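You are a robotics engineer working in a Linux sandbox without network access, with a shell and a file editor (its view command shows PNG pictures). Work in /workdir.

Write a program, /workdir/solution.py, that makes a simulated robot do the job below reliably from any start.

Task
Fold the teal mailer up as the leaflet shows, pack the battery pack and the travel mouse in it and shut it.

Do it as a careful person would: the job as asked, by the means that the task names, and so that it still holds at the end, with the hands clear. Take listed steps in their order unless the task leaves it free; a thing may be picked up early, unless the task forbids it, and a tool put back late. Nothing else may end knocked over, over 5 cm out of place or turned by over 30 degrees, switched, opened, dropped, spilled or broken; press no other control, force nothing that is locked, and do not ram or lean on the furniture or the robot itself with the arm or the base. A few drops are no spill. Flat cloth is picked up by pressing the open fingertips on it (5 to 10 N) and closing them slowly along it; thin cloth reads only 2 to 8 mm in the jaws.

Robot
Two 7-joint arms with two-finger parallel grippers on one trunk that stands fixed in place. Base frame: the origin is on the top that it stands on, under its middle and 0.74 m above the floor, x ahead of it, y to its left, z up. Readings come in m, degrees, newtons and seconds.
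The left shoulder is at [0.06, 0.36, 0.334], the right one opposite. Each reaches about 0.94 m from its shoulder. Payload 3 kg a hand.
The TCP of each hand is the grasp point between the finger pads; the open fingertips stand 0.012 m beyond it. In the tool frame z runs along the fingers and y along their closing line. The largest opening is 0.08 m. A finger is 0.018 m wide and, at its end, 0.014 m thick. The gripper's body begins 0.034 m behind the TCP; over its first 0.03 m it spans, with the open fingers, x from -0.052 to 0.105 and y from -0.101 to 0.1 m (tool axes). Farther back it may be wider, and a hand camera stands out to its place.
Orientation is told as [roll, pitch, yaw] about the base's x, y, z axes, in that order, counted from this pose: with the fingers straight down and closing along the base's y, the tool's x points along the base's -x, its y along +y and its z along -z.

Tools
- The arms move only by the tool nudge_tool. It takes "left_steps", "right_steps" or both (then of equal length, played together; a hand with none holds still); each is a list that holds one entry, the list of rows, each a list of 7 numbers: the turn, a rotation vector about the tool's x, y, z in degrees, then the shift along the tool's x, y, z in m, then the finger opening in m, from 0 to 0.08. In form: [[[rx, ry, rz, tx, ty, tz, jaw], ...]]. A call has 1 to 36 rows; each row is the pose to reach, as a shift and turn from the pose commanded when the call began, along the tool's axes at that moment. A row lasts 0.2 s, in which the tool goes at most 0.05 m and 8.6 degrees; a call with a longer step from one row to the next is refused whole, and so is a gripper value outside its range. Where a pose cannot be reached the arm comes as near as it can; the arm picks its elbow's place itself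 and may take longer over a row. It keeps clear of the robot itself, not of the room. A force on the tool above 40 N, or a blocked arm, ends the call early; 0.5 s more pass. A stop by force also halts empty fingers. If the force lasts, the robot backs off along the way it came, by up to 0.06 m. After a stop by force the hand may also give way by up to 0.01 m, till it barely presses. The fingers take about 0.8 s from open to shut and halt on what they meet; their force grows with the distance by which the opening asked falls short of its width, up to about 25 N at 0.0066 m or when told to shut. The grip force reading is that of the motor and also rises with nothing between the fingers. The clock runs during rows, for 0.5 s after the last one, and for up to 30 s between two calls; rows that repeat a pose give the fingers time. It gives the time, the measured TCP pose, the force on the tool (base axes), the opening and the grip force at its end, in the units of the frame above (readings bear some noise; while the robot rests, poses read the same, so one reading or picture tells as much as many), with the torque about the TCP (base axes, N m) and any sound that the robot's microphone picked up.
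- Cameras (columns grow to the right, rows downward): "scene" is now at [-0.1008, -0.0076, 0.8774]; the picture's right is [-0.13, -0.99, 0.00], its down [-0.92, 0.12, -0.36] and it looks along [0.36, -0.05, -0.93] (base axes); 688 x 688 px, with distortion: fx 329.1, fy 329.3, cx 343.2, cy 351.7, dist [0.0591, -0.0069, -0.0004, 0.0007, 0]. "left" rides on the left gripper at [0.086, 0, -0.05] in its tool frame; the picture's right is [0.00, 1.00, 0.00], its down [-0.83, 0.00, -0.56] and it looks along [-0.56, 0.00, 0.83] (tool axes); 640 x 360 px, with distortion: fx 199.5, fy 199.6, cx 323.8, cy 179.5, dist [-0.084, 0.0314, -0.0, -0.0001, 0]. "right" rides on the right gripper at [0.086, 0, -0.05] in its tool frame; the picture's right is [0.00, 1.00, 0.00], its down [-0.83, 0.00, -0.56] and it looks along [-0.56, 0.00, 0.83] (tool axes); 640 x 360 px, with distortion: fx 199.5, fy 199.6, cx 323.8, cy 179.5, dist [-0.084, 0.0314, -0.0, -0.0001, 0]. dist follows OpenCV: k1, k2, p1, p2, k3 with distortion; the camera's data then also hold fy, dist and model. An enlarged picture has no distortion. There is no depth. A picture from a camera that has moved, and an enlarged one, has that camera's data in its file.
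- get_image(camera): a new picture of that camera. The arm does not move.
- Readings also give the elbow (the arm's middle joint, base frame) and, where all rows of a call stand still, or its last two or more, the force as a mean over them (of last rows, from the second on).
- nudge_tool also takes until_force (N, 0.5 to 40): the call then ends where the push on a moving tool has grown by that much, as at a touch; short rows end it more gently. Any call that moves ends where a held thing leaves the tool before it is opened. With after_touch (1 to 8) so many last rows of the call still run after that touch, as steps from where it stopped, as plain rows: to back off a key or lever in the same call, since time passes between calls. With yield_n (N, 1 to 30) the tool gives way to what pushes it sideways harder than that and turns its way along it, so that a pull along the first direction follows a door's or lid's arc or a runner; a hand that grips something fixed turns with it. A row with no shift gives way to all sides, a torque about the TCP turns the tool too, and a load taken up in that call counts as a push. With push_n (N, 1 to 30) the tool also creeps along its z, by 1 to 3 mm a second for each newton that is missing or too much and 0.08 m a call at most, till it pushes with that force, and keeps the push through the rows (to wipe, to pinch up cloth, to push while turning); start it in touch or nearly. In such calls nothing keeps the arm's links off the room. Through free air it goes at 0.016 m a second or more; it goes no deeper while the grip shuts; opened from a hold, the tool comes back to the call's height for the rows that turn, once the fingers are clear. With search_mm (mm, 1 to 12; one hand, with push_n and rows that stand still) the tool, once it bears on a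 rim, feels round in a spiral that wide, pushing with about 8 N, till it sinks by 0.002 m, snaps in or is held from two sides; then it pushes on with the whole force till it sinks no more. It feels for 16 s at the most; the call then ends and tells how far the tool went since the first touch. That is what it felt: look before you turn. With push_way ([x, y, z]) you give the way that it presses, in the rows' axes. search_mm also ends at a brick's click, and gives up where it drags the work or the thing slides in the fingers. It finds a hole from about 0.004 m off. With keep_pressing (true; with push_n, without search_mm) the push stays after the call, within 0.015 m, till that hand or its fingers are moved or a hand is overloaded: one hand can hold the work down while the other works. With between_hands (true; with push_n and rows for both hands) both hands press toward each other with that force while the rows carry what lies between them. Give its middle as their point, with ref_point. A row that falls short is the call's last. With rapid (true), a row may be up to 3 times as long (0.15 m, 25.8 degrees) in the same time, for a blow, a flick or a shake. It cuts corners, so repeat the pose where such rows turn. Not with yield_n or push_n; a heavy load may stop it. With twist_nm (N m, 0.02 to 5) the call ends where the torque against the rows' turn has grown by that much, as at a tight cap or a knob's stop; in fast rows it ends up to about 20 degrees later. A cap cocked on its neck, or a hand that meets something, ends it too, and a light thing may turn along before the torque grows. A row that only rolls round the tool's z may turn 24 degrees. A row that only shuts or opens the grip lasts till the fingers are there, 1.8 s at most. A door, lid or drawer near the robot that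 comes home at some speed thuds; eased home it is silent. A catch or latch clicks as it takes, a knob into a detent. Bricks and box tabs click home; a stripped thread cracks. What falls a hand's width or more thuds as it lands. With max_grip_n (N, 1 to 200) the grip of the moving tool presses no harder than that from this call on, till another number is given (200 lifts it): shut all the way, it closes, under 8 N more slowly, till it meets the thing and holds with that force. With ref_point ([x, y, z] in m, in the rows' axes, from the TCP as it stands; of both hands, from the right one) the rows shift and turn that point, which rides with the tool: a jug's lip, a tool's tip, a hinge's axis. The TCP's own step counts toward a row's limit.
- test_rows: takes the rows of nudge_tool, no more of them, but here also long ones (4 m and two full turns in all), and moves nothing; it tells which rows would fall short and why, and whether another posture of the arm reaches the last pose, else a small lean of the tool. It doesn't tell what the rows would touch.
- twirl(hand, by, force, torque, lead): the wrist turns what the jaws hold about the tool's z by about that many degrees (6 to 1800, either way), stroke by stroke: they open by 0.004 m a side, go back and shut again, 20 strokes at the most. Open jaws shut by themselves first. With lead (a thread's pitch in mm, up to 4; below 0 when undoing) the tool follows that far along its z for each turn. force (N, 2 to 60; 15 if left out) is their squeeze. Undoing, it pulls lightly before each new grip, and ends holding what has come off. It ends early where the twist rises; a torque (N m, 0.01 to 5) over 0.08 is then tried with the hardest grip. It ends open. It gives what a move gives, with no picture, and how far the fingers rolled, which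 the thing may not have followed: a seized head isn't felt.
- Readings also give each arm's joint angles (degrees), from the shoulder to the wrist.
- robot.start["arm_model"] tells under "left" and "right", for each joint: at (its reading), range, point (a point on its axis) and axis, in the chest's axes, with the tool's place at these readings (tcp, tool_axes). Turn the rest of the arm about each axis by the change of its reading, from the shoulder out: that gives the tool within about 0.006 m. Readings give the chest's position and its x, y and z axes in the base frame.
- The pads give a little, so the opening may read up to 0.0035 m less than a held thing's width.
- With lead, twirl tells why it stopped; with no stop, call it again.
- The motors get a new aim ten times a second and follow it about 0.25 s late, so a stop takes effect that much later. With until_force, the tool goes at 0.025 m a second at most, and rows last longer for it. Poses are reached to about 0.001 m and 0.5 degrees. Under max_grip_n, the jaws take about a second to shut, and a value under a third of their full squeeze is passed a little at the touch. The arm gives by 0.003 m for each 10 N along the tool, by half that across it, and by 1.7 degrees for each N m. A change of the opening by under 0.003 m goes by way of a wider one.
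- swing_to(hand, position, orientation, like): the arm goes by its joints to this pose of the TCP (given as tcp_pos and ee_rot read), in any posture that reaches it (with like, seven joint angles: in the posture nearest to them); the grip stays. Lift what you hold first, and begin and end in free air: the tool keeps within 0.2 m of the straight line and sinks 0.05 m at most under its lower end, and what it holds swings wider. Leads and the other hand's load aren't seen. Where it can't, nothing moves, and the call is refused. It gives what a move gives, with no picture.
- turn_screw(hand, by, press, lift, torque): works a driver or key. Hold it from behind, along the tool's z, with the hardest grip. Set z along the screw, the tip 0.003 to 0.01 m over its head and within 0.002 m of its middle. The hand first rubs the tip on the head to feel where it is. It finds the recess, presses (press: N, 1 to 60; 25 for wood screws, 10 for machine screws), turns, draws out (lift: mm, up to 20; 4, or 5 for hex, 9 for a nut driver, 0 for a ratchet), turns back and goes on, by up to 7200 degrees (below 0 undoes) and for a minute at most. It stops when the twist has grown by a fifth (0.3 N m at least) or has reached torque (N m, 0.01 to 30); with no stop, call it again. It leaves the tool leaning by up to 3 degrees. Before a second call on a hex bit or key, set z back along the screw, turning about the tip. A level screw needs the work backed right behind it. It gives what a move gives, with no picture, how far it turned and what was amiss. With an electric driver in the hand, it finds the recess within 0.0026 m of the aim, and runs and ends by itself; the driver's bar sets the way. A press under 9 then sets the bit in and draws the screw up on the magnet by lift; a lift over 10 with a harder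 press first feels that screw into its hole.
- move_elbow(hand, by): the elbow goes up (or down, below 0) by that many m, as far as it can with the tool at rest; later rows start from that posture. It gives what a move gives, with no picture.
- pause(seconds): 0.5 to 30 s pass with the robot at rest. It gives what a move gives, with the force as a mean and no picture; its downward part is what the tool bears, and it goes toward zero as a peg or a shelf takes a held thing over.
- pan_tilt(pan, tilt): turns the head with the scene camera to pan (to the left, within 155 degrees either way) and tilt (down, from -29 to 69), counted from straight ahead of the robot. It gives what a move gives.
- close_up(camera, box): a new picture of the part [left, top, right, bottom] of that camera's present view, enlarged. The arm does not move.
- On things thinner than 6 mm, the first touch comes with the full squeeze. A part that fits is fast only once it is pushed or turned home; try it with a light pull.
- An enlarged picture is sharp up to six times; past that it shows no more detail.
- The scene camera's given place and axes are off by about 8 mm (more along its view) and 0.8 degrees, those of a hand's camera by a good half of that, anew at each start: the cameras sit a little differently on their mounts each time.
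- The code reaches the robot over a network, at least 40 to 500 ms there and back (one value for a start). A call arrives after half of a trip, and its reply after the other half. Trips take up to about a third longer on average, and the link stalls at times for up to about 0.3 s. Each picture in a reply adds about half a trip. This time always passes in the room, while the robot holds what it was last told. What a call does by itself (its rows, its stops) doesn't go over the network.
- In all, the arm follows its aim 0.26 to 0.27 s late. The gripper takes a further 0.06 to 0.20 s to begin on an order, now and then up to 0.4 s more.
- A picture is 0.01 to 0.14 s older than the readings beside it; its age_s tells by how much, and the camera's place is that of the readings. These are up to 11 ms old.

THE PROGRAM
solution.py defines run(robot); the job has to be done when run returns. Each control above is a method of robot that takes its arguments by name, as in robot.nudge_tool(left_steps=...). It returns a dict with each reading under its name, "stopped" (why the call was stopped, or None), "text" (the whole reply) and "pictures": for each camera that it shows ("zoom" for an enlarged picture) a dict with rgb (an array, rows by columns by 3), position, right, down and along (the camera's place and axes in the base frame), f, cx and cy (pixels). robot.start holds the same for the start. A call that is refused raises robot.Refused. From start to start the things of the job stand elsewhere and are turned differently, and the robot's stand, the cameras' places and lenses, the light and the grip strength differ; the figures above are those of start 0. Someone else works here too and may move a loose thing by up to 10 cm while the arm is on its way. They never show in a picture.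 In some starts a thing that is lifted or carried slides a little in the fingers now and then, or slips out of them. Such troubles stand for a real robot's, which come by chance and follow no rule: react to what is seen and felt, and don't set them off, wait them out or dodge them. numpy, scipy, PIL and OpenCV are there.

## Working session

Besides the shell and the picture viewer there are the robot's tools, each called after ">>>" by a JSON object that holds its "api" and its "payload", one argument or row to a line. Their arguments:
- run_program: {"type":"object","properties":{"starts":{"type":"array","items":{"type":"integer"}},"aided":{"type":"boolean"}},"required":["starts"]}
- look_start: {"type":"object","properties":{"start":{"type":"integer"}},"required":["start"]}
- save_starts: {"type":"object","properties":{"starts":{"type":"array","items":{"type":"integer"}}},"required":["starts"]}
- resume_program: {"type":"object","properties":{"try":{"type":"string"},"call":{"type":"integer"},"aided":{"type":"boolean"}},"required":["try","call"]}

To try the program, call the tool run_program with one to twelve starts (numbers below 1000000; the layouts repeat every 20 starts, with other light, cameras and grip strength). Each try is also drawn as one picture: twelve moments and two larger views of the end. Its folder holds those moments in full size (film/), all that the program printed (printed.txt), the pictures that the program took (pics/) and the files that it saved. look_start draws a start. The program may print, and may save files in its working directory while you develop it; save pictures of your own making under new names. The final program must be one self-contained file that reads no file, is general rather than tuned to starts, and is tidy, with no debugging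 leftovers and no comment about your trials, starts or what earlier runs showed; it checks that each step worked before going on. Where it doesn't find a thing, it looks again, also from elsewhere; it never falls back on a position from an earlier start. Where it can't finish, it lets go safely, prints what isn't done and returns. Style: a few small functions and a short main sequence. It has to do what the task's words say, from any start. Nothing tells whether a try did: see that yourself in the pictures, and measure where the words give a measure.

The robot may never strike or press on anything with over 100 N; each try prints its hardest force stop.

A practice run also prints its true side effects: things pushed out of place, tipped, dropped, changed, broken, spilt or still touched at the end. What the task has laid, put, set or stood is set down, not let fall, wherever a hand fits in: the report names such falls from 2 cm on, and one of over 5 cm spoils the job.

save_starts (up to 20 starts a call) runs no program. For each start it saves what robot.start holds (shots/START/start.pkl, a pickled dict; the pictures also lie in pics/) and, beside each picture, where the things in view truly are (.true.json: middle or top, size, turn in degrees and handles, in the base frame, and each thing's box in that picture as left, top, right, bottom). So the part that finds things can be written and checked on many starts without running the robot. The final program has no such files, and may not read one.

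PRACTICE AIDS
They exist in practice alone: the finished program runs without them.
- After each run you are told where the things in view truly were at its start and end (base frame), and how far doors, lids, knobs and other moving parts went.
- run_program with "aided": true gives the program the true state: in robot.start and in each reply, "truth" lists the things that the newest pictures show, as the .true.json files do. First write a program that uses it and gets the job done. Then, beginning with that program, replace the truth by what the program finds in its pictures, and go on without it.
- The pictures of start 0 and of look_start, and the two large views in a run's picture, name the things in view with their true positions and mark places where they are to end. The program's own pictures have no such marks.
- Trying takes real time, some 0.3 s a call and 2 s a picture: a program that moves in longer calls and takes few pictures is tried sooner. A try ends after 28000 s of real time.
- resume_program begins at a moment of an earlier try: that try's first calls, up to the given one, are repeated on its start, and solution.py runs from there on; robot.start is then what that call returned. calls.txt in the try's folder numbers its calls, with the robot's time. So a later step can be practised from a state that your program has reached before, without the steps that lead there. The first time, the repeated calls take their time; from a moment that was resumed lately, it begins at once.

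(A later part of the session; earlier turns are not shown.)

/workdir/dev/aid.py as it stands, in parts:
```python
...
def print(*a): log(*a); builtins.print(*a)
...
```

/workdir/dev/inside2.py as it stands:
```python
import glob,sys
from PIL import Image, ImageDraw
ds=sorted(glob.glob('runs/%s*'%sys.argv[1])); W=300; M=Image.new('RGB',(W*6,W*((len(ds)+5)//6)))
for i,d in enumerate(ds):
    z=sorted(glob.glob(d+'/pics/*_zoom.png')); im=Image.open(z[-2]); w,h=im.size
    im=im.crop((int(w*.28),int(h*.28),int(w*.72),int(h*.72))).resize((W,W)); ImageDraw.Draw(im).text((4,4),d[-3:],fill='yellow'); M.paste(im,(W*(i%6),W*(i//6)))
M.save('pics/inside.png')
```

>>> {"api": "run_program", "payload": {
  "starts": [172,173,174,175,176,177,178,179,181,183,186,206]
}}

```text
start 172: the program ran to its end; ended at 1000 s after 416 calls; force stops 0; side effects: none; picture: runs/090_start172/film.png
truly, at the start (base frame, m): teal mailer middle [0.277, -0.026, 0.002], turned 120.0 degrees; battery pack middle [0.238, 0.323, 0.008], turned -106.0 degrees; teal mailer inside top [0.273, -0.028, 0.003], turned 120.0 degrees; travel mouse middle [0.305, -0.38, 0.013], turned 96.0 degrees; teal mailer left inner wall middle [0.369, -0.187, 0.002], turned to 0.0 degrees (shut 90.0, open 0.0); teal mailer left wall top middle [0.353, -0.159, 0.002], turned to 0.0 degrees (shut 90.0, open 0.0); teal mailer left front ear middle [0.403, -0.082, 0.002], turned to -0.0 degrees (shut 90.0, open 0.0); teal mailer left outer wall middle [0.337, -0.131, 0.002], turned to -0.0 degrees (shut 90.0, open 0.0); teal mailer left back ear middle [0.261, -0.163, 0.002], turned to 0.0 degrees (shut 90.0, open 0.0); teal mailer front wall middle [0.349, 0.015, 0.002], turned to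 0.0 degrees (shut 90.0, open 0.0); teal mailer right front ear middle [0.293, 0.111, 0.002], turned to -0.0 degrees (shut 90.0, open 0.0)
truly, at the end (base frame, m): teal mailer middle [0.395, 0.001, 0.002], turned -90.0 degrees; teal mailer left wall top middle [0.395, 0.089, 0.061], turned to 89.6 degrees (shut 90.0, open 0.0); teal mailer right wall top middle [0.395, -0.086, 0.061], turned to 88.0 degrees (shut 90.0, open 0.0); teal mailer left outer wall middle [0.395, 0.092, 0.031], turned to 89.5 degrees (shut 90.0, open 0.0); teal mailer right outer wall middle [0.395, -0.09, 0.031], turned to 89.5 degrees (shut 90.0, open 0.0); teal mailer left inner wall middle [0.395, 0.085, 0.032], turned to 89.7 degrees (shut 90.0, open 0.0); teal mailer right inner wall middle [0.395, -0.083, 0.032], turned to 91.3 degrees (shut 90.0, open 0.0); teal mailer left lid wing middle [0.397, 0.078, 0.037], turned to 98.0 degrees (shut 90.0, open 0.0); teal mailer right lid wing middle [0.397, -0.076, 0.037], turned to 95.5 degrees (shut 90.0, open 0.0); red trackball ball middle [0.158, -0.46, 0.024], turned -156.0 degrees; small white dish middle [0.158, -0.46, 0.01], turned -156.0 degrees; teal mailer lid middle [0.396, 0.001, 0.058], turned to 92.0 degrees (shut 90.0, open 0.0); teal mailer back wall middle [0.449, 0.001, 0.031], turned to 90.5 degrees (shut 90.0, open 0.0); teal mailer tuck flap middle [0.344, 0.001, 0.03], turned to 87.5 degrees (shut 90.0, open 0.0); teal mailer front wall middle [0.341, 0.001, 0.031], turned to 89.9 degrees (shut 90.0, open 0.0)
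truly, parts that move: teal mailer left inner wall turns from 90 (shut) to 0 (open) degrees: 0 at the start, 0 to 115.3 on the way, 89.7 at the end; teal mailer left wall top turns from 90 (shut) to 0 (open) degrees: 0 at the start, -0.2 to 98.7 on the way, 89.6 at the end; teal mailer left front ear turns from 90 (shut) to 0 (open) degrees: -0 at the start, -21.4 to 162.7 on the way, 89.5 at the end; teal mailer left outer wall turns from 90 (shut) to 0 (open) degrees: -0 at the start, -0 to 90.4 on the way, 89.5 at the end; teal mailer left back ear turns from 90 (shut) to 0 (open) degrees: 0 at the start, 0 to 165.3 on the way, 89.5 at the end; teal mailer front wall turns from 90 (shut) to 0 (open) degrees: 0 at the start, 0 to 145.7 on the way, 89.9 at the end; teal mailer right front ear turns from 90 (shut) to 0 (open) degrees: -0 at the start, -21.4 to 164 on the way, 89.5 at the end; teal mailer right inner wall turns from 90 (shut) to 0 (open) degrees: 0 at the start, 0 to 118.9 on the way, 91.3 at the end
The mailer is folded, packed and shut.

start 173: the program ran to its end; ended at 994 s after 440 calls; force stops 1, the hardest at 40 N; side effects: none; picture: runs/090_start173/film.png
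truly, at the start (base frame, m): teal mailer middle [0.331, -0.098, 0.002], turned 126.0 degrees; battery pack middle [0.352, 0.16, 0.008], turned 147.0 degrees; teal mailer inside top [0.328, -0.1, 0.003], turned 126.0 degrees; travel mouse middle [0.305, -0.48, 0.013], turned 96.0 degrees; teal mailer left front ear middle [0.463, -0.139, 0.002], turned to -0.0 degrees (shut 90.0, open 0.0); teal mailer front wall middle [0.398, -0.049, 0.002], turned to 0.0 degrees (shut 90.0, open 0.0); teal mailer right front ear middle [0.332, 0.04, 0.002], turned to -0.0 degrees (shut 90.0, open 0.0); teal mailer left outer wall middle [0.402, -0.195, 0.002], turned to -0.0 degrees (shut 90.0, open 0.0); teal mailer left wall top middle [0.421, -0.222, 0.002], turned to 0.0 degrees (shut 90.0, open 0.0); teal mailer left inner wall middle [0.44, -0.248, 0.002], turned to 0.0 degrees (shut 90.0, open 0.0); teal mailer right outer wall middle [0.26, 0.0, 0.002], turned to -0.0 degrees (shut 90.0, open 0.0); teal mailer left back ear middle [0.33, -0.236, 0.002], turned to 0.0 degrees (shut 90.0, open 0.0); teal mailer right wall top middle [0.241, 0.026, 0.002], turned to 0.0 degrees (shut 90.0, open 0.0); teal mailer back wall middle [0.264, -0.147, 0.002], turned to -0.0 degrees (shut 90.0, open 0.0); teal mailer left lid wing middle [0.256, -0.277, 0.002], turned to 0.0 degrees (shut 90.0, open 0.0); teal mailer right inner wall middle [0.222, 0.052, 0.002], turned to 0.0 degrees (shut 90.0, open 0.0)
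truly, at the end (base frame, m): teal mailer middle [0.389, -0.001, 0.002], turned -90.0 degrees; teal mailer right wall top middle [0.389, -0.088, 0.061], turned to 87.5 degrees (shut 90.0, open 0.0); teal mailer left wall top middle [0.389, 0.087, 0.061], turned to 83.1 degrees (shut 90.0, open 0.0); teal mailer right outer wall middle [0.389, -0.092, 0.031], turned to 89.5 degrees (shut 90.0, open 0.0); teal mailer left outer wall middle [0.389, 0.09, 0.031], turned to 89.6 degrees (shut 90.0, open 0.0); teal mailer right inner wall middle [0.389, -0.084, 0.032], turned to 91.8 degrees (shut 90.0, open 0.0); teal mailer left inner wall middle [0.389, 0.083, 0.032], turned to 96.2 degrees (shut 90.0, open 0.0); teal mailer right lid wing middle [0.39, -0.078, 0.037], turned to 94.8 degrees (shut 90.0, open 0.0); teal mailer left lid wing middle [0.39, 0.077, 0.037], turned to 94.8 degrees (shut 90.0, open 0.0); teal mailer lid middle [0.39, -0.001, 0.058], turned to 91.6 degrees (shut 90.0, open 0.0); teal mailer back wall middle [0.443, -0.001, 0.031], turned to 90.9 degrees (shut 90.0, open 0.0); teal mailer tuck flap middle [0.338, -0.001, 0.03], turned to 87.9 degrees (shut 90.0, open 0.0); teal mailer front wall middle [0.335, -0.001, 0.031], turned to 89.6 degrees (shut 90.0, open 0.0)
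truly, parts that move: teal mailer left front ear turns from 90 (shut) to 0 (open) degrees: -0 at the start, -19.9 to 164.7 on the way, 89.5 at the end; teal mailer front wall turns from 90 (shut) to 0 (open) degrees: 0 at the start, 0 to 145.1 on the way, 89.6 at the end; teal mailer right front ear turns from 90 (shut) to 0 (open) degrees: -0 at the start, -19.9 to 163.3 on the way, 89.5 at the end; teal mailer left outer wall turns from 90 (shut) to 0 (open) degrees: -0 at the start, -0 to 90.5 on the way, 89.6 at the end; teal mailer left wall top turns from 90 (shut) to 0 (open) degrees: 0 at the start, -0.2 to 85.1 on the way, 83.1 at the end; teal mailer left inner wall turns from 90 (shut) to 0 (open) degrees: 0 at the start, 0 to 120.3 on the way, 96.2 at the end; teal mailer right outer wall turns from 90 (shut) to 0 (open) degrees: -0 at the start, -0 to 90.5 on the way, 89.5 at the end; teal mailer left back ear turns from 90 (shut) to 0 (open) degrees: 0 at the start, 0 to 165.5 on the way, 89.4 at the end
The mailer is folded, packed and shut.

start 174: the program ran to its end; ended at 1027 s after 475 calls; force stops 1, the hardest at 40 N; side effects: none; picture: runs/090_start174/film.png
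truly, at the start (base frame, m): teal mailer middle [0.029, -0.159, 0.002], turned -91.0 degrees; battery pack middle [0.305, -0.357, 0.008], turned 94.0 degrees; teal mailer inside top [0.033, -0.159, 0.003], turned -91.0 degrees; travel mouse middle [0.238, 0.229, 0.013], turned -172.0 degrees; keypad leaflet middle [0.639, -0.19, 0.133], turned -90.0 degrees; mailer leaflet middle [0.642, 0.249, 0.133], turned -92.0 degrees; teal mailer right lid wing middle [0.194, -0.262, 0.002], turned to 0.0 degrees (shut 90.0, open 0.0); teal mailer tuck flap middle [0.273, -0.162, 0.002], turned to -0.0 degrees (shut 90.0, open 0.0); teal mailer right back ear middle [0.11, -0.271, 0.002], turned to 0.0 degrees (shut 90.0, open 0.0); trackball leaflet middle [0.639, -0.62, 0.133], turned -90.0 degrees; teal mailer left lid wing middle [0.196, -0.06, 0.002], turned to 0.0 degrees (shut 90.0, open 0.0); teal mailer lid middle [0.194, -0.161, 0.002], turned to -0.0 degrees (shut 90.0, open 0.0)
truly, at the end (base frame, m): teal mailer middle [0.397, 0.002, 0.002], turned -90.0 degrees; red trackball ball middle [0.272, 0.327, 0.024], turned 1.0 degrees; small white dish middle [0.272, 0.327, 0.01], turned 1.0 degrees; mailer leaflet middle [0.642, 0.249, 0.133], turned -92.0 degrees; keypad leaflet middle [0.641, -0.19, 0.133], turned -90.0 degrees; teal mailer left wall top middle [0.398, 0.089, 0.061], turned to 88.7 degrees (shut 90.0, open 0.0); blue test plug middle [0.408, 0.545, 0.006], turned -90.0 degrees; teal mailer right wall top middle [0.397, -0.086, 0.061], turned to 87.8 degrees (shut 90.0, open 0.0); teal mailer left outer wall middle [0.398, 0.093, 0.031], turned to 89.5 degrees (shut 90.0, open 0.0); teal mailer right outer wall middle [0.397, -0.089, 0.031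], turned to 89.5 degrees (shut 90.0, open 0.0); teal mailer left inner wall middle [0.398, 0.085, 0.032], turned to 90.6 degrees (shut 90.0, open 0.0); teal mailer left lid wing middle [0.4, 0.079, 0.037], turned to 94.9 degrees (shut 90.0, open 0.0); teal mailer right inner wall middle [0.397, -0.082, 0.032], turned to 91.5 degrees (shut 90.0, open 0.0); teal mailer right lid wing middle [0.399, -0.075, 0.037], turned to 98.5 degrees (shut 90.0, open 0.0); blue test lead middle [0.31, 0.587, 0.003]; blue test plug middle [0.408, 0.629, 0.006], turned -90.0 degrees
truly, parts that move: teal mailer right lid wing turns from 90 (shut) to 0 (open) degrees: 0 at the start, -0.1 to 166.2 on the way, 98.5 at the end; teal mailer tuck flap turns from 90 (shut) to 0 (open) degrees: -0 at the start, -9.4 to 110.1 on the way, 87 at the end; teal mailer right back ear turns from 90 (shut) to 0 (open) degrees: 0 at the start, 0 to 165.1 on the way, 89.5 at the end; teal mailer left lid wing turns from 90 (shut) to 0 (open) degrees: 0 at the start, -0.1 to 162.9 on the way, 94.9 at the end; teal mailer lid turns from 90 (shut) to 0 (open) degrees: -0 at the start, -14.1 to 92.7 on the way, 92.4 at the end; teal mailer left back ear turns from 90 (shut) to 0 (open) degrees: 0 at the start, 0 to 165.2 on the way, 89.5 at the end; teal mailer back wall turns from 90 (shut) to 0 (open) degrees: -0 at the start, -0.1 to 92.6 on the way, 90.1 at the end; teal mailer left outer wall turns from 90 (shut) to 0 (open) degrees: -0 at the start, -0 to 90.4 on the way, 89.5 at the end
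The mailer is folded, packed and shut.

start 175: the program ran to its end; ended at 1017 s after 438 calls; force stops 1, the hardest at 40 N; side effects: none; picture: runs/090_start175/film.png
truly, at the start (base frame, m): teal mailer middle [0.3, 0.21, 0.002], turned 75.0 degrees; battery pack middle [0.312, 0.546, 0.008], turned 105.0 degrees; teal mailer inside top [0.296, 0.211, 0.003], turned 75.0 degrees; travel mouse middle [0.164, -0.145, 0.013], turned -160.0 degrees; teal mailer left front ear middle [0.351, 0.082, 0.002], turned to -0.0 degrees (shut 90.0, open 0.0); teal mailer right inner wall middle [0.347, 0.39, 0.002], turned to 0.0 degrees (shut 90.0, open 0.0); teal mailer front wall middle [0.38, 0.189, 0.002], turned to 0.0 degrees (shut 90.0, open 0.0); teal mailer right wall top middle [0.339, 0.358, 0.002], turned to 0.0 degrees (shut 90.0, open 0.0); teal mailer right outer wall middle [0.331, 0.327, 0.002], turned to -0.0 degrees (shut 90.0, open 0.0); teal mailer right back ear middle [0.249, 0.339, 0.002], turned to 0.0 degrees (shut 90.0, open 0.0); teal mailer left outer wall middle [0.269, 0.094, 0.002], turned to -0.0 degrees (shut 90.0, open 0.0); teal mailer left wall top middle [0.261, 0.062, 0.002], turned to 0.0 degrees (shut 90.0, open 0.0); teal mailer left inner wall middle [0.252, 0.031, 0.002], turned to 0.0 degrees (shut 90.0, open 0.0); teal mailer right front ear middle [0.408, 0.297, 0.002], turned to -0.0 degrees (shut 90.0, open 0.0); teal mailer right lid wing middle [0.165, 0.35, 0.002], turned to 0.0 degrees (shut 90.0, open 0.0); teal mailer left back ear middle [0.192, 0.124, 0.002], turned to 0.0 degrees (shut 90.0, open 0.0)
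truly, at the end (base frame, m): teal mailer middle [0.356, -0.001, 0.002], turned -90.0 degrees; teal mailer right wall top middle [0.356, -0.089, 0.061], turned to 87.8 degrees (shut 90.0, open 0.0); teal mailer left wall top middle [0.356, 0.087, 0.061], turned to 87.7 degrees (shut 90.0, open 0.0); teal mailer right outer wall middle [0.356, -0.092, 0.031], turned to 89.5 degrees (shut 90.0, open 0.0); teal mailer left outer wall middle [0.356, 0.09, 0.031], turned to 89.5 degrees (shut 90.0, open 0.0); teal mailer right inner wall middle [0.356, -0.085, 0.032], turned to 91.5 degrees (shut 90.0, open 0.0); teal mailer left inner wall middle [0.356, 0.083, 0.032], turned to 91.6 degrees (shut 90.0, open 0.0); teal mailer left lid wing middle [0.357, 0.077, 0.037], turned to 94.3 degrees (shut 90.0, open 0.0); teal mailer right lid wing middle [0.358, -0.078, 0.037], turned to 97.4 degrees (shut 90.0, open 0.0); teal mailer lid middle [0.357, -0.001, 0.058], turned to 91.7 degrees (shut 90.0, open 0.0); teal mailer back wall middle [0.41, -0.001, 0.031], turned to 90.9 degrees (shut 90.0, open 0.0); teal mailer tuck flap middle [0.305, -0.001, 0.03], turned to 87.9 degrees (shut 90.0, open 0.0); teal mailer front wall middle [0.302, -0.001, 0.031], turned to 89.6 degrees (shut 90.0, open 0.0); red trackball ball middle [0.055, -0.201, 0.024], turned 176.0 degrees
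truly, parts that move: teal mailer left front ear turns from 90 (shut) to 0 (open) degrees: -0 at the start, -23.1 to 162.7 on the way, 89.5 at the end; teal mailer right inner wall turns from 90 (shut) to 0 (open) degrees: 0 at the start, 0 to 119.1 on the way, 91.5 at the end; teal mailer front wall turns from 90 (shut) to 0 (open) degrees: 0 at the start, 0 to 146.3 on the way, 89.6 at the end; teal mailer right wall top turns from 90 (shut) to 0 (open) degrees: 0 at the start, -0.4 to 90.7 on the way, 87.8 at the end; teal mailer right outer wall turns from 90 (shut) to 0 (open) degrees: -0 at the start, -0 to 90.5 on the way, 89.5 at the end; teal mailer right back ear turns from 90 (shut) to 0 (open) degrees: 0 at the start, 0 to 164 on the way, 89.5 at the end; teal mailer left outer wall turns from 90 (shut) to 0 (open) degrees: -0 at the start, -0 to 90.4 on the way, 89.5 at the end; teal mailer left wall top turns from 90 (shut) to 0 (open) degrees: 0 at the start, -0.3 to 98.6 on the way, 87.7 at the end
The mailer is folded, packed and shut.

start 176: the program ran to its end; ended at 701 s after 305 calls; force stops 0; side effects: none; picture: runs/090_start176/film.png
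truly, at the start (base frame, m): teal mailer middle [0.213, -0.109, 0.002], turned 78.0 degrees; battery pack middle [0.313, 0.149, 0.008], turned -175.0 degrees; teal mailer inside top [0.209, -0.108, 0.003], turned 78.0 degrees; travel mouse middle [0.255, -0.48, 0.013], turned 96.0 degrees; blue test lead middle [0.04, -0.887, 0.003]; blue test plug middle [-0.058, -0.845, 0.006], turned 90.0 degrees; blue test plug middle [-0.058, -0.929, 0.006], turned 90.0 degrees; red trackball ball middle [0.094, -0.55, 0.024], turned -147.0 degrees; teal mailer right front ear middle [0.317, -0.017, 0.002], turned to -0.0 degrees (shut 90.0, open 0.0); small white dish middle [0.094, -0.55, 0.01], turned -147.0 degrees; white test plug middle [-0.058, -0.977, 0.006], turned 90.0 degrees; teal mailer front wall middle [0.295, -0.126, 0.002], turned to 0.0 degrees (shut 90.0, open 0.0); white test lead middle [0.04, -1.019, 0.003]
truly, at the end (base frame, m): teal mailer middle [0.314, 0.069, 0.002], turned -116.0 degrees; battery pack middle [0.384, 0.29, 0.008], turned -148.0 degrees; teal mailer inside top [0.318, 0.067, 0.003], turned -116.0 degrees; travel mouse middle [0.255, -0.48, 0.013], turned 96.0 degrees; teal mailer left inner wall middle [0.387, 0.218, 0.06], turned to 1.0 degrees (shut 90.0, open 0.0); teal mailer left wall top middle [0.376, 0.195, 0.039], turned to 1.0 degrees (shut 90.0, open 0.0); teal mailer left lid wing middle [0.473, 0.103, 0.086], turned to 1.0 degrees (shut 90.0, open 0.0); teal mailer left outer wall middle [0.365, 0.172, 0.019], turned to 37.0 degrees (shut 90.0, open 0.0); teal mailer left front ear middle [0.324, 0.164, 0.031], turned to 84.5 degrees (shut 90.0, open 0.0); teal mailer left back ear middle [0.403, 0.124, 0.038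], turned to 85.8 degrees (shut 90.0, open 0.0); teal mailer right lid wing middle [0.384, -0.078, 0.086], turned to 1.2 degrees (shut 90.0, open 0.0); teal mailer tuck flap middle [0.474, -0.01, 0.145], turned to 1.2 degrees (shut 90.0, open 0.0); teal mailer front wall middle [0.264, 0.094, 0.031], turned to 85.8 degrees (shut 90.0, open 0.0); teal mailer lid middle [0.429, 0.012, 0.085], turned to 1.5 degrees (shut 90.0, open 0.0); teal mailer right back ear middle [0.322, -0.043, 0.037], turned to 68.1 degrees (shut 90.0, open 0.0); teal mailer back wall middle [0.38, 0.036, 0.024], turned to 47.8 degrees (shut 90.0, open 0.0)
truly, parts that move: teal mailer right front ear turns from 90 (shut) to 0 (open) degrees: -0 at the start, -26.2 to 162 on the way, 84.7 at the end; teal mailer front wall turns from 90 (shut) to 0 (open) degrees: 0 at the start, 0 to 145.7 on the way, 85.8 at the end; teal mailer right inner wall turns from 90 (shut) to 0 (open) degrees: 0 at the start, 0 to 1.1 on the way, 0.3 at the end; teal mailer right wall top turns from 90 (shut) to 0 (open) degrees: 0 at the start, -0.8 to 0 on the way, -0.3 at the end; teal mailer right outer wall turns from 90 (shut) to 0 (open) degrees: -0 at the start, -0.4 to 1 on the way, 0 at the end; teal mailer left front ear turns from 90 (shut) to 0 (open) degrees: -0 at the start, -26.2 to 162.1 on the way, 84.5 at the end; teal mailer left inner wall turns from 90 (shut) to 0 (open) degrees: 0 at the start, 0 to 6.7 on the way, 1 at the end; teal mailer left wall top turns from 90 (shut) to 0 (open) degrees: 0 at the start, -0.3 to 7.5 on the way, 1 at the end
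Stopped: the back wall could not be raised. Not done: the back wall and the left side, the right side, packing the battery pack and the travel mouse, the left wing, the tuck and the right wing, shutting the lid.

start 177: the program ran to its end; ended at 924 s after 419 calls; force stops 1, the hardest at 40 N; side effects: none; picture: runs/090_start177/film.png
truly, at the start (base frame, m): teal mailer middle [0.305, -0.087, 0.002], turned 103.0 degrees; battery pack middle [0.339, 0.166, 0.008], turned 170.0 degrees; teal mailer inside top [0.301, -0.088, 0.003], turned 103.0 degrees; travel mouse middle [0.305, -0.48, 0.013], turned 96.0 degrees; teal mailer right front ear middle [0.36, 0.04, 0.002], turned to -0.0 degrees (shut 90.0, open 0.0); teal mailer front wall middle [0.386, -0.068, 0.002], turned to 0.0 degrees (shut 90.0, open 0.0); teal mailer left inner wall middle [0.348, -0.268, 0.002], turned to 0.0 degrees (shut 90.0, open 0.0); teal mailer left wall top middle [0.34, -0.236, 0.002], turned to 0.0 degrees (shut 90.0, open 0.0); teal mailer left front ear middle [0.411, -0.176, 0.002], turned to -0.0 degrees (shut 90.0, open 0.0); teal mailer left outer wall middle [0.333, -0.204, 0.002], turned to -0.0 degrees (shut 90.0, open 0.0); teal mailer right outer wall middle [0.278, 0.03, 0.002], turned to -0.0 degrees (shut 90.0, open 0.0); teal mailer right wall top middle [0.27, 0.062, 0.002], turned to 0.0 degrees (shut 90.0, open 0.0); teal mailer right inner wall middle [0.263, 0.094, 0.002], turned to 0.0 degrees (shut 90.0, open 0.0)
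truly, at the end (base frame, m): teal mailer middle [0.398, 0.001, 0.002], turned -90.0 degrees; teal mailer left wall top middle [0.397, 0.089, 0.061], turned to 88.4 degrees (shut 90.0, open 0.0); teal mailer right wall top middle [0.398, -0.086, 0.061], turned to 88.4 degrees (shut 90.0, open 0.0); teal mailer left outer wall middle [0.397, 0.092, 0.031], turned to 89.5 degrees (shut 90.0, open 0.0); teal mailer right outer wall middle [0.398, -0.09, 0.031], turned to 89.5 degrees (shut 90.0, open 0.0); teal mailer left inner wall middle [0.397, 0.085, 0.032], turned to 90.9 degrees (shut 90.0, open 0.0); teal mailer left lid wing middle [0.4, 0.079, 0.037], turned to 94.8 degrees (shut 90.0, open 0.0); teal mailer right inner wall middle [0.398, -0.082, 0.032], turned to 90.9 degrees (shut 90.0, open 0.0); teal mailer right lid wing middle [0.4, -0.076, 0.037], turned to 96.5 degrees (shut 90.0, open 0.0); teal mailer lid middle [0.399, 0.001, 0.058], turned to 92.8 degrees (shut 90.0, open 0.0); teal mailer back wall middle [0.452, 0.001, 0.031], turned to 89.7 degrees (shut 90.0, open 0.0); teal mailer tuck flap middle [0.347, 0.001, 0.03], turned to 86.6 degrees (shut 90.0, open 0.0); teal mailer front wall middle [0.344, 0.001, 0.031], turned to 90.6 degrees (shut 90.0, open 0.0); red trackball ball middle [0.101, -0.564, 0.024], turned 166.0 degrees
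truly, parts that move: teal mailer right front ear turns from 90 (shut) to 0 (open) degrees: -0 at the start, -24.1 to 165.2 on the way, 89.5 at the end; teal mailer front wall turns from 90 (shut) to 0 (open) degrees: 0 at the start, 0 to 146.7 on the way, 90.6 at the end; teal mailer left inner wall turns from 90 (shut) to 0 (open) degrees: 0 at the start, 0 to 114.6 on the way, 90.9 at the end; teal mailer left wall top turns from 90 (shut) to 0 (open) degrees: 0 at the start, -0.2 to 97.2 on the way, 88.4 at the end; teal mailer left front ear turns from 90 (shut) to 0 (open) degrees: -0 at the start, -24.1 to 162.8 on the way, 89.5 at the end; teal mailer left outer wall turns from 90 (shut) to 0 (open) degrees: -0 at the start, -0 to 90.5 on the way, 89.5 at the end; teal mailer right outer wall turns from 90 (shut) to 0 (open) degrees: -0 at the start, -0 to 90.5 on the way, 89.5 at the end; teal mailer right wall top turns from 90 (shut) to 0 (open) degrees: 0 at the start, -0.4 to 90.9 on the way, 88.4 at the end
The mailer is folded, packed and shut.

start 178: the program ran to its end; ended at 817 s after 420 calls; force stops 2, the hardest at 40 N; side effects: none; picture: runs/090_start178/film.png
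truly, at the start (base frame, m): teal mailer middle [0.28, -0.054, 0.002], turned 87.0 degrees; battery pack middle [0.104, 0.174, 0.008], turned -4.0 degrees; teal mailer inside top [0.276, -0.054, 0.003], turned 87.0 degrees; travel mouse middle [0.305, -0.38, 0.013], turned 96.0 degrees; teal mailer right front ear middle [0.368, 0.053, 0.002], turned to -0.0 degrees (shut 90.0, open 0.0); teal mailer front wall middle [0.363, -0.058, 0.002], turned to 0.0 degrees (shut 90.0, open 0.0); teal mailer right outer wall middle [0.286, 0.066, 0.002], turned to -0.0 degrees (shut 90.0, open 0.0); teal mailer right wall top middle [0.288, 0.099, 0.002], turned to 0.0 degrees (shut 90.0, open 0.0); teal mailer right inner wall middle [0.29, 0.131, 0.002], turned to 0.0 degrees (shut 90.0, open 0.0); teal mailer left front ear middle [0.356, -0.169, 0.002], turned to -0.0 degrees (shut 90.0, open 0.0)
truly, at the end (base frame, m): teal mailer middle [0.394, 0.001, 0.002], turned -91.0 degrees; teal mailer left wall top middle [0.396, 0.089, 0.061], turned to 87.5 degrees (shut 90.0, open 0.0); teal mailer right wall top middle [0.393, -0.087, 0.061], turned to 87.9 degrees (shut 90.0, open 0.0); teal mailer left outer wall middle [0.396, 0.092, 0.031], turned to 89.5 degrees (shut 90.0, open 0.0); teal mailer right outer wall middle [0.393, -0.09, 0.031], turned to 89.5 degrees (shut 90.0, open 0.0); teal mailer left inner wall middle [0.396, 0.085, 0.032], turned to 91.8 degrees (shut 90.0, open 0.0); teal mailer right inner wall middle [0.393, -0.083, 0.032], turned to 91.4 degrees (shut 90.0, open 0.0); teal mailer left lid wing middle [0.397, 0.079, 0.037], turned to 94.4 degrees (shut 90.0, open 0.0); teal mailer right lid wing middle [0.394, -0.076, 0.037], turned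 to 97.9 degrees (shut 90.0, open 0.0); teal mailer lid middle [0.395, 0.001, 0.058], turned to 91.7 degrees (shut 90.0, open 0.0); teal mailer back wall middle [0.448, 0.0, 0.031], turned to 90.9 degrees (shut 90.0, open 0.0); red trackball ball middle [0.133, -0.527, 0.024], turned -153.0 degrees; teal mailer tuck flap middle [0.343, 0.002, 0.03], turned to 87.9 degrees (shut 90.0, open 0.0); teal mailer front wall middle [0.34, 0.002, 0.031], turned to 89.6 degrees (shut 90.0, open 0.0); small white dish middle [0.133, -0.527, 0.01], turned -153.0 degrees
truly, parts that move: teal mailer right front ear turns from 90 (shut) to 0 (open) degrees: -0 at the start, -20.2 to 164.2 on the way, 89.5 at the end; teal mailer front wall turns from 90 (shut) to 0 (open) degrees: 0 at the start, 0 to 145.3 on the way, 89.6 at the end; teal mailer right outer wall turns from 90 (shut) to 0 (open) degrees: -0 at the start, -0 to 90.6 on the way, 89.5 at the end; teal mailer right wall top turns from 90 (shut) to 0 (open) degrees: 0 at the start, -0.4 to 90.3 on the way, 87.9 at the end; teal mailer right inner wall turns from 90 (shut) to 0 (open) degrees: 0 at the start, 0 to 119.8 on the way, 91.4 at the end; teal mailer left front ear turns from 90 (shut) to 0 (open) degrees: -0 at the start, -20.2 to 165.1 on the way, 89.5 at the end; teal mailer right back ear turns from 90 (shut) to 0 (open) degrees: 0 at the start, -0.2 to 165.7 on the way, 89.5 at the end; teal mailer left inner wall turns from 90 (shut) to 0 (open) degrees: 0 at the start, 0 to 111.5 on the way, 91.8 at the end
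The mailer is folded, packed and shut.

start 179: the program ran to its end; ended at 788 s after 404 calls; force stops 1, the hardest at 40 N; side effects: none; picture: runs/090_start179/film.png
truly, at the start (base frame, m): teal mailer middle [0.344, -0.028, 0.002], turned 117.0 degrees; battery pack middle [0.414, 0.239, 0.008], turned 117.0 degrees; teal mailer inside top [0.34, -0.03, 0.003], turned 117.0 degrees; travel mouse middle [0.249, -0.382, 0.013], turned 96.0 degrees; teal mailer left inner wall middle [0.429, -0.193, 0.002], turned to 0.0 degrees (shut 90.0, open 0.0); teal mailer left wall top middle [0.414, -0.164, 0.002], turned to 0.0 degrees (shut 90.0, open 0.0); teal mailer left outer wall middle [0.399, -0.135, 0.002], turned to -0.0 degrees (shut 90.0, open 0.0); teal mailer left back ear middle [0.322, -0.165, 0.002], turned to 0.0 degrees (shut 90.0, open 0.0); teal mailer left front ear middle [0.468, -0.089, 0.002], turned to -0.0 degrees (shut 90.0, open 0.0); teal mailer left lid wing middle [0.242, -0.194, 0.002], turned to 0.0 degrees (shut 90.0, open 0.0); teal mailer front wall middle [0.418, 0.01, 0.002], turned to 0.0 degrees (shut 90.0, open 0.0); teal mailer right front ear middle [0.366, 0.108, 0.002], turned to -0.0 degrees (shut 90.0, open 0.0); teal mailer back wall middle [0.269, -0.066, 0.002], turned to -0.0 degrees (shut 90.0, open 0.0); teal mailer lid middle [0.197, -0.104, 0.002], turned to -0.0 degrees (shut 90.0, open 0.0); teal mailer right outer wall middle [0.288, 0.079, 0.002], turned to -0.0 degrees (shut 90.0, open 0.0); teal mailer right wall top middle [0.273, 0.108, 0.002], turned to 0.0 degrees (shut 90.0, open 0.0)
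truly, at the end (base frame, m): teal mailer middle [0.399, -0.001, 0.002], turned -90.0 degrees; teal mailer right wall top middle [0.4, -0.088, 0.061], turned to 89.1 degrees (shut 90.0, open 0.0); teal mailer left wall top middle [0.398, 0.087, 0.061], turned to 88.5 degrees (shut 90.0, open 0.0); teal mailer right outer wall middle [0.4, -0.092, 0.031], turned to 89.5 degrees (shut 90.0, open 0.0); teal mailer left outer wall middle [0.398, 0.09, 0.031], turned to 89.5 degrees (shut 90.0, open 0.0); teal mailer right inner wall middle [0.4, -0.085, 0.032], turned to 90.2 degrees (shut 90.0, open 0.0); teal mailer left inner wall middle [0.398, 0.083, 0.032], turned to 90.8 degrees (shut 90.0, open 0.0); teal mailer right lid wing middle [0.401, -0.078, 0.037], turned to 95.8 degrees (shut 90.0, open 0.0); teal mailer left lid wing middle [0.4, 0.077, 0.037], turned to 95.0 degrees (shut 90.0, open 0.0); red trackball ball middle [0.172, -0.515, 0.024], turned -159.0 degrees; small white dish middle [0.172, -0.515, 0.01], turned -159.0 degrees; teal mailer lid middle [0.4, -0.001, 0.058], turned to 91.8 degrees (shut 90.0, open 0.0); teal mailer back wall middle [0.453, 0.0, 0.031], turned to 90.7 degrees (shut 90.0, open 0.0); teal mailer tuck flap middle [0.348, -0.001, 0.03], turned to 87.7 degrees (shut 90.0, open 0.0); teal mailer front wall middle [0.345, -0.001, 0.031], turned to 89.7 degrees (shut 90.0, open 0.0)
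truly, parts that move: teal mailer left inner wall turns from 90 (shut) to 0 (open) degrees: 0 at the start, 0 to 115.9 on the way, 90.8 at the end; teal mailer left wall top turns from 90 (shut) to 0 (open) degrees: 0 at the start, -0.2 to 90.6 on the way, 88.5 at the end; teal mailer left outer wall turns from 90 (shut) to 0 (open) degrees: -0 at the start, -0.1 to 90.4 on the way, 89.5 at the end; teal mailer left back ear turns from 90 (shut) to 0 (open) degrees: 0 at the start, 0 to 164.7 on the way, 89.5 at the end; teal mailer left front ear turns from 90 (shut) to 0 (open) degrees: -0 at the start, -24.4 to 164.4 on the way, 89.5 at the end; teal mailer left lid wing turns from 90 (shut) to 0 (open) degrees: 0 at the start, 0 to 164.2 on the way, 95 at the end; teal mailer front wall turns from 90 (shut) to 0 (open) degrees: 0 at the start, 0 to 146.8 on the way, 89.7 at the end; teal mailer right front ear turns from 90 (shut) to 0 (open) degrees: -0 at the start, -24.4 to 162.8 on the way, 89.5 at the end
The mailer is folded, packed and shut.

start 181: the program ran to its end; ended at 849 s after 429 calls; force stops 1, the hardest at 40 N; side effects: none; picture: runs/090_start181/film.png
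truly, at the start (base frame, m): teal mailer middle [0.37, -0.121, 0.002], turned 101.0 degrees; battery pack middle [0.143, 0.017, 0.008], turned 26.0 degrees; teal mailer inside top [0.366, -0.122, 0.003], turned 101.0 degrees; travel mouse middle [0.305, -0.48, 0.013], turned 96.0 degrees; teal mailer front wall middle [0.452, -0.105, 0.002], turned to 0.0 degrees (shut 90.0, open 0.0); teal mailer right front ear middle [0.429, 0.004, 0.002], turned to -0.0 degrees (shut 90.0, open 0.0); teal mailer right outer wall middle [0.347, -0.003, 0.002], turned to -0.0 degrees (shut 90.0, open 0.0); teal mailer left front ear middle [0.473, -0.214, 0.002], turned to -0.0 degrees (shut 90.0, open 0.0); teal mailer right wall top middle [0.34, 0.029, 0.002], turned to 0.0 degrees (shut 90.0, open 0.0); teal mailer right inner wall middle [0.334, 0.061, 0.002], turned to 0.0 degrees (shut 90.0, open 0.0); teal mailer left inner wall middle [0.406, -0.303, 0.002], turned to 0.0 degrees (shut 90.0, open 0.0); teal mailer left outer wall middle [0.394, -0.239, 0.002], turned to -0.0 degrees (shut 90.0, open 0.0); teal mailer left wall top middle [0.4, -0.272, 0.002], turned to 0.0 degrees (shut 90.0, open 0.0); teal mailer right back ear middle [0.268, -0.028, 0.002], turned to 0.0 degrees (shut 90.0, open 0.0); teal mailer back wall middle [0.288, -0.137, 0.002], turned to -0.0 degrees (shut 90.0, open 0.0); teal mailer left back ear middle [0.311, -0.246, 0.002], turned to 0.0 degrees (shut 90.0, open 0.0)
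truly, at the end (base frame, m): teal mailer middle [0.397, 0.001, 0.002], turned -91.0 degrees; teal mailer left wall top middle [0.399, 0.089, 0.061], turned to 88.5 degrees (shut 90.0, open 0.0); teal mailer right wall top middle [0.395, -0.087, 0.061], turned to 88.5 degrees (shut 90.0, open 0.0); teal mailer left outer wall middle [0.399, 0.092, 0.031], turned to 89.5 degrees (shut 90.0, open 0.0); teal mailer right outer wall middle [0.395, -0.09, 0.031], turned to 89.5 degrees (shut 90.0, open 0.0); teal mailer left inner wall middle [0.399, 0.085, 0.032], turned to 90.8 degrees (shut 90.0, open 0.0); teal mailer left lid wing middle [0.399, 0.08, 0.037], turned to 92.6 degrees (shut 90.0, open 0.0); teal mailer right inner wall middle [0.395, -0.083, 0.032], turned to 90.8 degrees (shut 90.0, open 0.0); teal mailer right lid wing middle [0.396, -0.075, 0.037], turned to 98.4 degrees (shut 90.0, open 0.0); teal mailer lid middle [0.397, 0.001, 0.058], turned to 91.4 degrees (shut 90.0, open 0.0); teal mailer back wall middle [0.45, 0.0, 0.031], turned to 91.1 degrees (shut 90.0, open 0.0); teal mailer tuck flap middle [0.346, 0.002, 0.03], turned to 88.1 degrees (shut 90.0, open 0.0); teal mailer front wall middle [0.343, 0.002, 0.031], turned to 89.3 degrees (shut 90.0, open 0.0); red trackball ball middle [0.137, -0.592, 0.024], turned 148.0 degrees; small white dish middle [0.137, -0.592, 0.01], turned 148.0 degrees
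truly, parts that move: teal mailer front wall turns from 90 (shut) to 0 (open) degrees: 0 at the start, 0 to 146.8 on the way, 89.3 at the end; teal mailer right front ear turns from 90 (shut) to 0 (open) degrees: -0 at the start, -24.4 to 163.1 on the way, 89.5 at the end; teal mailer right outer wall turns from 90 (shut) to 0 (open) degrees: -0 at the start, -0 to 90.5 on the way, 89.5 at the end; teal mailer left front ear turns from 90 (shut) to 0 (open) degrees: -0 at the start, -24.4 to 163.9 on the way, 89.5 at the end; teal mailer right wall top turns from 90 (shut) to 0 (open) degrees: 0 at the start, -0.3 to 90.8 on the way, 88.5 at the end; teal mailer right inner wall turns from 90 (shut) to 0 (open) degrees: 0 at the start, 0 to 118.9 on the way, 90.8 at the end; teal mailer left inner wall turns from 90 (shut) to 0 (open) degrees: 0 at the start, 0 to 115.1 on the way, 90.8 at the end; teal mailer left outer wall turns from 90 (shut) to 0 (open) degrees: -0 at the start, -0 to 90.4 on the way, 89.5 at the end
The mailer is folded, packed and shut.

start 183: the program ran to its end; ended at 948 s after 429 calls; force stops 0; side effects: none; picture: runs/090_start183/film.png
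truly, at the start (base frame, m): teal mailer middle [0.29, -0.15, 0.002], turned 68.0 degrees; battery pack middle [0.174, 0.094, 0.008], turned 115.0 degrees; teal mailer inside top [0.286, -0.148, 0.003], turned 68.0 degrees; travel mouse middle [0.305, -0.48, 0.013], turned 96.0 degrees; teal mailer left front ear middle [0.324, -0.284, 0.002], turned to -0.0 degrees (shut 90.0, open 0.0); teal mailer left inner wall middle [0.22, -0.322, 0.002], turned to 0.0 degrees (shut 90.0, open 0.0); teal mailer right front ear middle [0.407, -0.078, 0.002], turned to -0.0 degrees (shut 90.0, open 0.0); teal mailer left wall top middle [0.232, -0.292, 0.002], turned to 0.0 degrees (shut 90.0, open 0.0); teal mailer left outer wall middle [0.245, -0.262, 0.002], turned to -0.0 degrees (shut 90.0, open 0.0); teal mailer right inner wall middle [0.359, 0.022, 0.002], turned to 0.0 degrees (shut 90.0, open 0.0); teal mailer right wall top middle [0.347, -0.008, 0.002], turned to 0.0 degrees (shut 90.0, open 0.0); teal mailer front wall middle [0.367, -0.181, 0.002], turned to 0.0 degrees (shut 90.0, open 0.0); teal mailer right outer wall middle [0.335, -0.038, 0.002], turned to -0.0 degrees (shut 90.0, open 0.0); teal mailer left back ear middle [0.172, -0.222, 0.002], turned to 0.0 degrees (shut 90.0, open 0.0); teal mailer right back ear middle [0.255, -0.016, 0.002], turned to 0.0 degrees (shut 90.0, open 0.0)
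truly, at the end (base frame, m): teal mailer middle [0.398, 0.0, 0.002], turned -90.0 degrees; teal mailer right wall top middle [0.398, -0.088, 0.061], turned to 89.5 degrees (shut 90.0, open 0.0); teal mailer left wall top middle [0.398, 0.087, 0.061], turned to 88.5 degrees (shut 90.0, open 0.0); teal mailer right outer wall middle [0.398, -0.091, 0.031], turned to 89.5 degrees (shut 90.0, open 0.0); teal mailer left outer wall middle [0.398, 0.091, 0.031], turned to 89.5 degrees (shut 90.0, open 0.0); teal mailer right inner wall middle [0.398, -0.084, 0.032], turned to 89.8 degrees (shut 90.0, open 0.0); teal mailer left inner wall middle [0.398, 0.083, 0.032], turned to 90.8 degrees (shut 90.0, open 0.0); teal mailer left lid wing middle [0.399, 0.077, 0.037], turned to 96.3 degrees (shut 90.0, open 0.0); teal mailer right lid wing middle [0.399, -0.077, 0.037], turned to 97.9 degrees (shut 90.0, open 0.0); teal mailer lid middle [0.399, 0.0, 0.058], turned to 91.6 degrees (shut 90.0, open 0.0); teal mailer back wall middle [0.452, -0.001, 0.031], turned to 90.9 degrees (shut 90.0, open 0.0); red trackball ball middle [0.151, -0.554, 0.024], turned 175.0 degrees; teal mailer tuck flap middle [0.347, 0.0, 0.03], turned to 87.9 degrees (shut 90.0, open 0.0); teal mailer front wall middle [0.344, 0.0, 0.031], turned to 89.5 degrees (shut 90.0, open 0.0); small white dish middle [0.151, -0.554, 0.01], turned 175.0 degrees
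truly, parts that move: teal mailer left front ear turns from 90 (shut) to 0 (open) degrees: -0 at the start, -22.6 to 163.8 on the way, 89.5 at the end; teal mailer left inner wall turns from 90 (shut) to 0 (open) degrees: 0 at the start, 0 to 114.5 on the way, 90.8 at the end; teal mailer right front ear turns from 90 (shut) to 0 (open) degrees: -0 at the start, -22.6 to 161.7 on the way, 89.5 at the end; teal mailer left wall top turns from 90 (shut) to 0 (open) degrees: 0 at the start, -0.2 to 91.1 on the way, 88.5 at the end; teal mailer left outer wall turns from 90 (shut) to 0 (open) degrees: -0 at the start, -0 to 90.4 on the way, 89.5 at the end; teal mailer right inner wall turns from 90 (shut) to 0 (open) degrees: 0 at the start, 0 to 114.4 on the way, 89.8 at the end; teal mailer right wall top turns from 90 (shut) to 0 (open) degrees: 0 at the start, -0.4 to 91.5 on the way, 89.5 at the end; teal mailer front wall turns from 90 (shut) to 0 (open) degrees: 0 at the start, 0 to 146.2 on the way, 89.5 at the end
The mailer is folded, packed and shut.

start 186: the program ran to its end; ended at 947 s after 462 calls; force stops 2, the hardest at 40 N; side effects: none; picture: runs/090_start186/film.png
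truly, at the start (base frame, m): teal mailer middle [0.138, -0.151, 0.002], turned -74.0 degrees; battery pack middle [0.279, -0.453, 0.008], turned -140.0 degrees; teal mailer inside top [0.142, -0.15, 0.003], turned -74.0 degrees; travel mouse middle [0.115, 0.177, 0.013], turned -86.0 degrees; keypad leaflet middle [0.639, -0.19, 0.133], turned -90.0 degrees; teal mailer tuck flap middle [0.373, -0.086, 0.002], turned to -0.0 degrees (shut 90.0, open 0.0); mailer leaflet middle [0.639, 0.24, 0.133], turned -90.0 degrees; teal mailer lid middle [0.297, -0.107, 0.002], turned to -0.0 degrees (shut 90.0, open 0.0); teal mailer right lid wing middle [0.325, -0.204, 0.002], turned to 0.0 degrees (shut 90.0, open 0.0); teal mailer left lid wing middle [0.271, -0.009, 0.002], turned to 0.0 degrees (shut 90.0, open 0.0)
truly, at the end (base frame, m): teal mailer middle [0.395, -0.002, 0.002], turned -90.0 degrees; mailer leaflet middle [0.639, 0.24, 0.133], turned -90.0 degrees; red trackball ball middle [0.24, 0.294, 0.024], turned 5.0 degrees; small white dish middle [0.24, 0.294, 0.01], turned 5.0 degrees; keypad leaflet middle [0.639, -0.19, 0.133], turned -90.0 degrees; teal mailer right wall top middle [0.395, -0.09, 0.061], turned to 88.0 degrees (shut 90.0, open 0.0); blue test plug middle [0.408, 0.545, 0.006], turned -90.0 degrees; teal mailer left wall top middle [0.396, 0.086, 0.061], turned to 87.6 degrees (shut 90.0, open 0.0); teal mailer right outer wall middle [0.395, -0.093, 0.031], turned to 89.5 degrees (shut 90.0, open 0.0); teal mailer left outer wall middle [0.396, 0.089, 0.031], turned to 89.5 degrees (shut 90.0, open 0.0); teal mailer right inner wall middle [0.395, -0.086, 0.032], turned to 91.3 degrees (shut 90.0, open 0.0); teal mailer right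 lid wing middle [0.396, -0.08, 0.037], turned to 94.6 degrees (shut 90.0, open 0.0); teal mailer left inner wall middle [0.396, 0.082, 0.032], turned to 91.7 degrees (shut 90.0, open 0.0); teal mailer left lid wing middle [0.397, 0.076, 0.037], turned to 95.1 degrees (shut 90.0, open 0.0); blue test lead middle [0.309, 0.587, 0.003]; blue test plug middle [0.408, 0.629, 0.006], turned -90.0 degrees
truly, parts that move: teal mailer tuck flap turns from 90 (shut) to 0 (open) degrees: -0 at the start, -9.1 to 110.3 on the way, 87.9 at the end; teal mailer lid turns from 90 (shut) to 0 (open) degrees: -0 at the start, -14.2 to 91.8 on the way, 91.6 at the end; teal mailer right lid wing turns from 90 (shut) to 0 (open) degrees: 0 at the start, -0.1 to 164 on the way, 94.6 at the end; teal mailer left lid wing turns from 90 (shut) to 0 (open) degrees: 0 at the start, -0.1 to 163.5 on the way, 95.1 at the end; teal mailer right back ear turns from 90 (shut) to 0 (open) degrees: 0 at the start, 0 to 163.8 on the way, 89.4 at the end; teal mailer right inner wall turns from 90 (shut) to 0 (open) degrees: 0 at the start, 0 to 119.5 on the way, 91.3 at the end; teal mailer right wall top turns from 90 (shut) to 0 (open) degrees: 0 at the start, -0.5 to 91.3 on the way, 88 at the end; teal mailer right outer wall turns from 90 (shut) to 0 (open) degrees: -0 at the start, -0.1 to 90.4 on the way, 89.5 at the end
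The mailer is folded, packed and shut.

start 206: the program ran to its end; ended at 917 s after 453 calls; force stops 1, the hardest at 40 N; side effects: none; picture: runs/090_start206/film.png
truly, at the start (base frame, m): teal mailer middle [0.138, -0.151, 0.002], turned -74.0 degrees; battery pack middle [0.279, -0.453, 0.008], turned -140.0 degrees; teal mailer inside top [0.142, -0.15, 0.003], turned -74.0 degrees; travel mouse middle [0.115, 0.177, 0.013], turned -86.0 degrees; keypad leaflet middle [0.639, -0.19, 0.133], turned -90.0 degrees; teal mailer tuck flap middle [0.373, -0.086, 0.002], turned to -0.0 degrees (shut 90.0, open 0.0); teal mailer lid middle [0.297, -0.107, 0.002], turned to -0.0 degrees (shut 90.0, open 0.0); teal mailer left lid wing middle [0.271, -0.009, 0.002], turned to 0.0 degrees (shut 90.0, open 0.0); trackball leaflet middle [0.639, -0.62, 0.133], turned -90.0 degrees; teal mailer right lid wing middle [0.325, -0.204, 0.002], turned to 0.0 degrees (shut 90.0, open 0.0); mailer leaflet middle [0.639, 0.24, 0.133], turned -90.0 degrees; teal mailer back wall middle [0.219, -0.129, 0.002], turned to -0.0 degrees (shut 90.0, open 0.0); teal mailer left back ear middle [0.187, -0.022, 0.002], turned to 0.0 degrees (shut 90.0, open 0.0); teal mailer right back ear middle [0.247, -0.236, 0.002], turned to 0.0 degrees (shut 90.0, open 0.0); teal mailer right inner wall middle [0.188, -0.33, 0.002], turned to 0.0 degrees (shut 90.0, open 0.0)
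truly, at the end (base frame, m): teal mailer middle [0.391, 0.0, 0.002], turned -91.0 degrees; mailer leaflet middle [0.639, 0.24, 0.133], turned -90.0 degrees; red trackball ball middle [0.24, 0.294, 0.024], turned 5.0 degrees; small white dish middle [0.24, 0.294, 0.01], turned 5.0 degrees; keypad leaflet middle [0.639, -0.19, 0.133], turned -90.0 degrees; teal mailer left wall top middle [0.392, 0.088, 0.061], turned to 88.4 degrees (shut 90.0, open 0.0); teal mailer right wall top middle [0.39, -0.088, 0.061], turned to 89.1 degrees (shut 90.0, open 0.0); blue test plug middle [0.408, 0.545, 0.006], turned -90.0 degrees; teal mailer left outer wall middle [0.392, 0.091, 0.031], turned to 89.5 degrees (shut 90.0, open 0.0); teal mailer right outer wall middle [0.39, -0.091, 0.031], turned to 89.5 degrees (shut 90.0, open 0.0); teal mailer left inner wall middle [0.392, 0.084, 0.032], turned to 90.9 degrees (shut 90.0, open 0.0); teal mailer right inner wall middle [0.39, -0.084, 0.032], turned to 90.2 degrees (shut 90.0, open 0.0); teal mailer left lid wing middle [0.393, 0.077, 0.037], turned to 95.7 degrees (shut 90.0, open 0.0); teal mailer right lid wing middle [0.391, -0.077, 0.037], turned to 96.2 degrees (shut 90.0, open 0.0); blue test lead middle [0.309, 0.587, 0.003]; blue test plug middle [0.408, 0.629, 0.006], turned -90.0 degrees
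truly, parts that move: teal mailer tuck flap turns from 90 (shut) to 0 (open) degrees: -0 at the start, -8.2 to 112.2 on the way, 88 at the end; teal mailer lid turns from 90 (shut) to 0 (open) degrees: -0 at the start, -14.7 to 91.7 on the way, 91.5 at the end; teal mailer left lid wing turns from 90 (shut) to 0 (open) degrees: 0 at the start, -0.1 to 165.5 on the way, 95.7 at the end; teal mailer right lid wing turns from 90 (shut) to 0 (open) degrees: 0 at the start, -0.1 to 164 on the way, 96.2 at the end; teal mailer back wall turns from 90 (shut) to 0 (open) degrees: -0 at the start, -0.5 to 92.6 on the way, 91 at the end; teal mailer left back ear turns from 90 (shut) to 0 (open) degrees: 0 at the start, 0 to 164.3 on the way, 89.5 at the end; teal mailer right back ear turns from 90 (shut) to 0 (open) degrees: 0 at the start, 0 to 163.9 on the way, 89.5 at the end; teal mailer right inner wall turns from 90 (shut) to 0 (open) degrees: 0 at the start, 0 to 105.3 on the way, 90.2 at the end
The mailer is folded, packed and shut.
```

```bash
cd /workdir; python dev/inside2.py 090; cmp solution.py runs/090_start172/solution.py && echo same; python - <<'E'
import glob
from PIL import Image, ImageDraw
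z=sorted(glob.glob('runs/090_start176/pics/*_zoom.png')); print([p[-12:-9] for p in z])
z=z[-10:]; W=380; M=Image.new('RGB',(W*5,W*2))
for i,p in enumerate(z):
    im=Image.open(p); w,h=im.size; im=im.crop((int(w*.12),int(h*.12),int(w*.88),int(h*.88))).resize((W,W)); ImageDraw.Draw(im).text((4,4),p[-12:-9],fill='yellow'); M.paste(im,(W*(i%5),W*(i//5)))
M.save('pics/m176.png')
E
for d in runs/090_*; do echo $d $(awk 'NF>4' $d/calls.txt | wc -l); done; awk 'NF>4' runs/090_start174/calls.txt | cut -c1-200 | head
```

```text
same
['007', '021', '051', '064', '077', '094', '108', '127', '132', '145', '168', '172', '188', '193', '212', '224', '232', '249', '260', '269', '285', '297', '305', '321', '333', '341']
runs/090_start172 0
runs/090_start173 0
runs/090_start174 0
runs/090_start175 0
runs/090_start176 0
runs/090_start177 0
runs/090_start178 0
runs/090_start179 0
runs/090_start181 0
runs/090_start183 0
runs/090_start186 0
runs/090_start206 0
```

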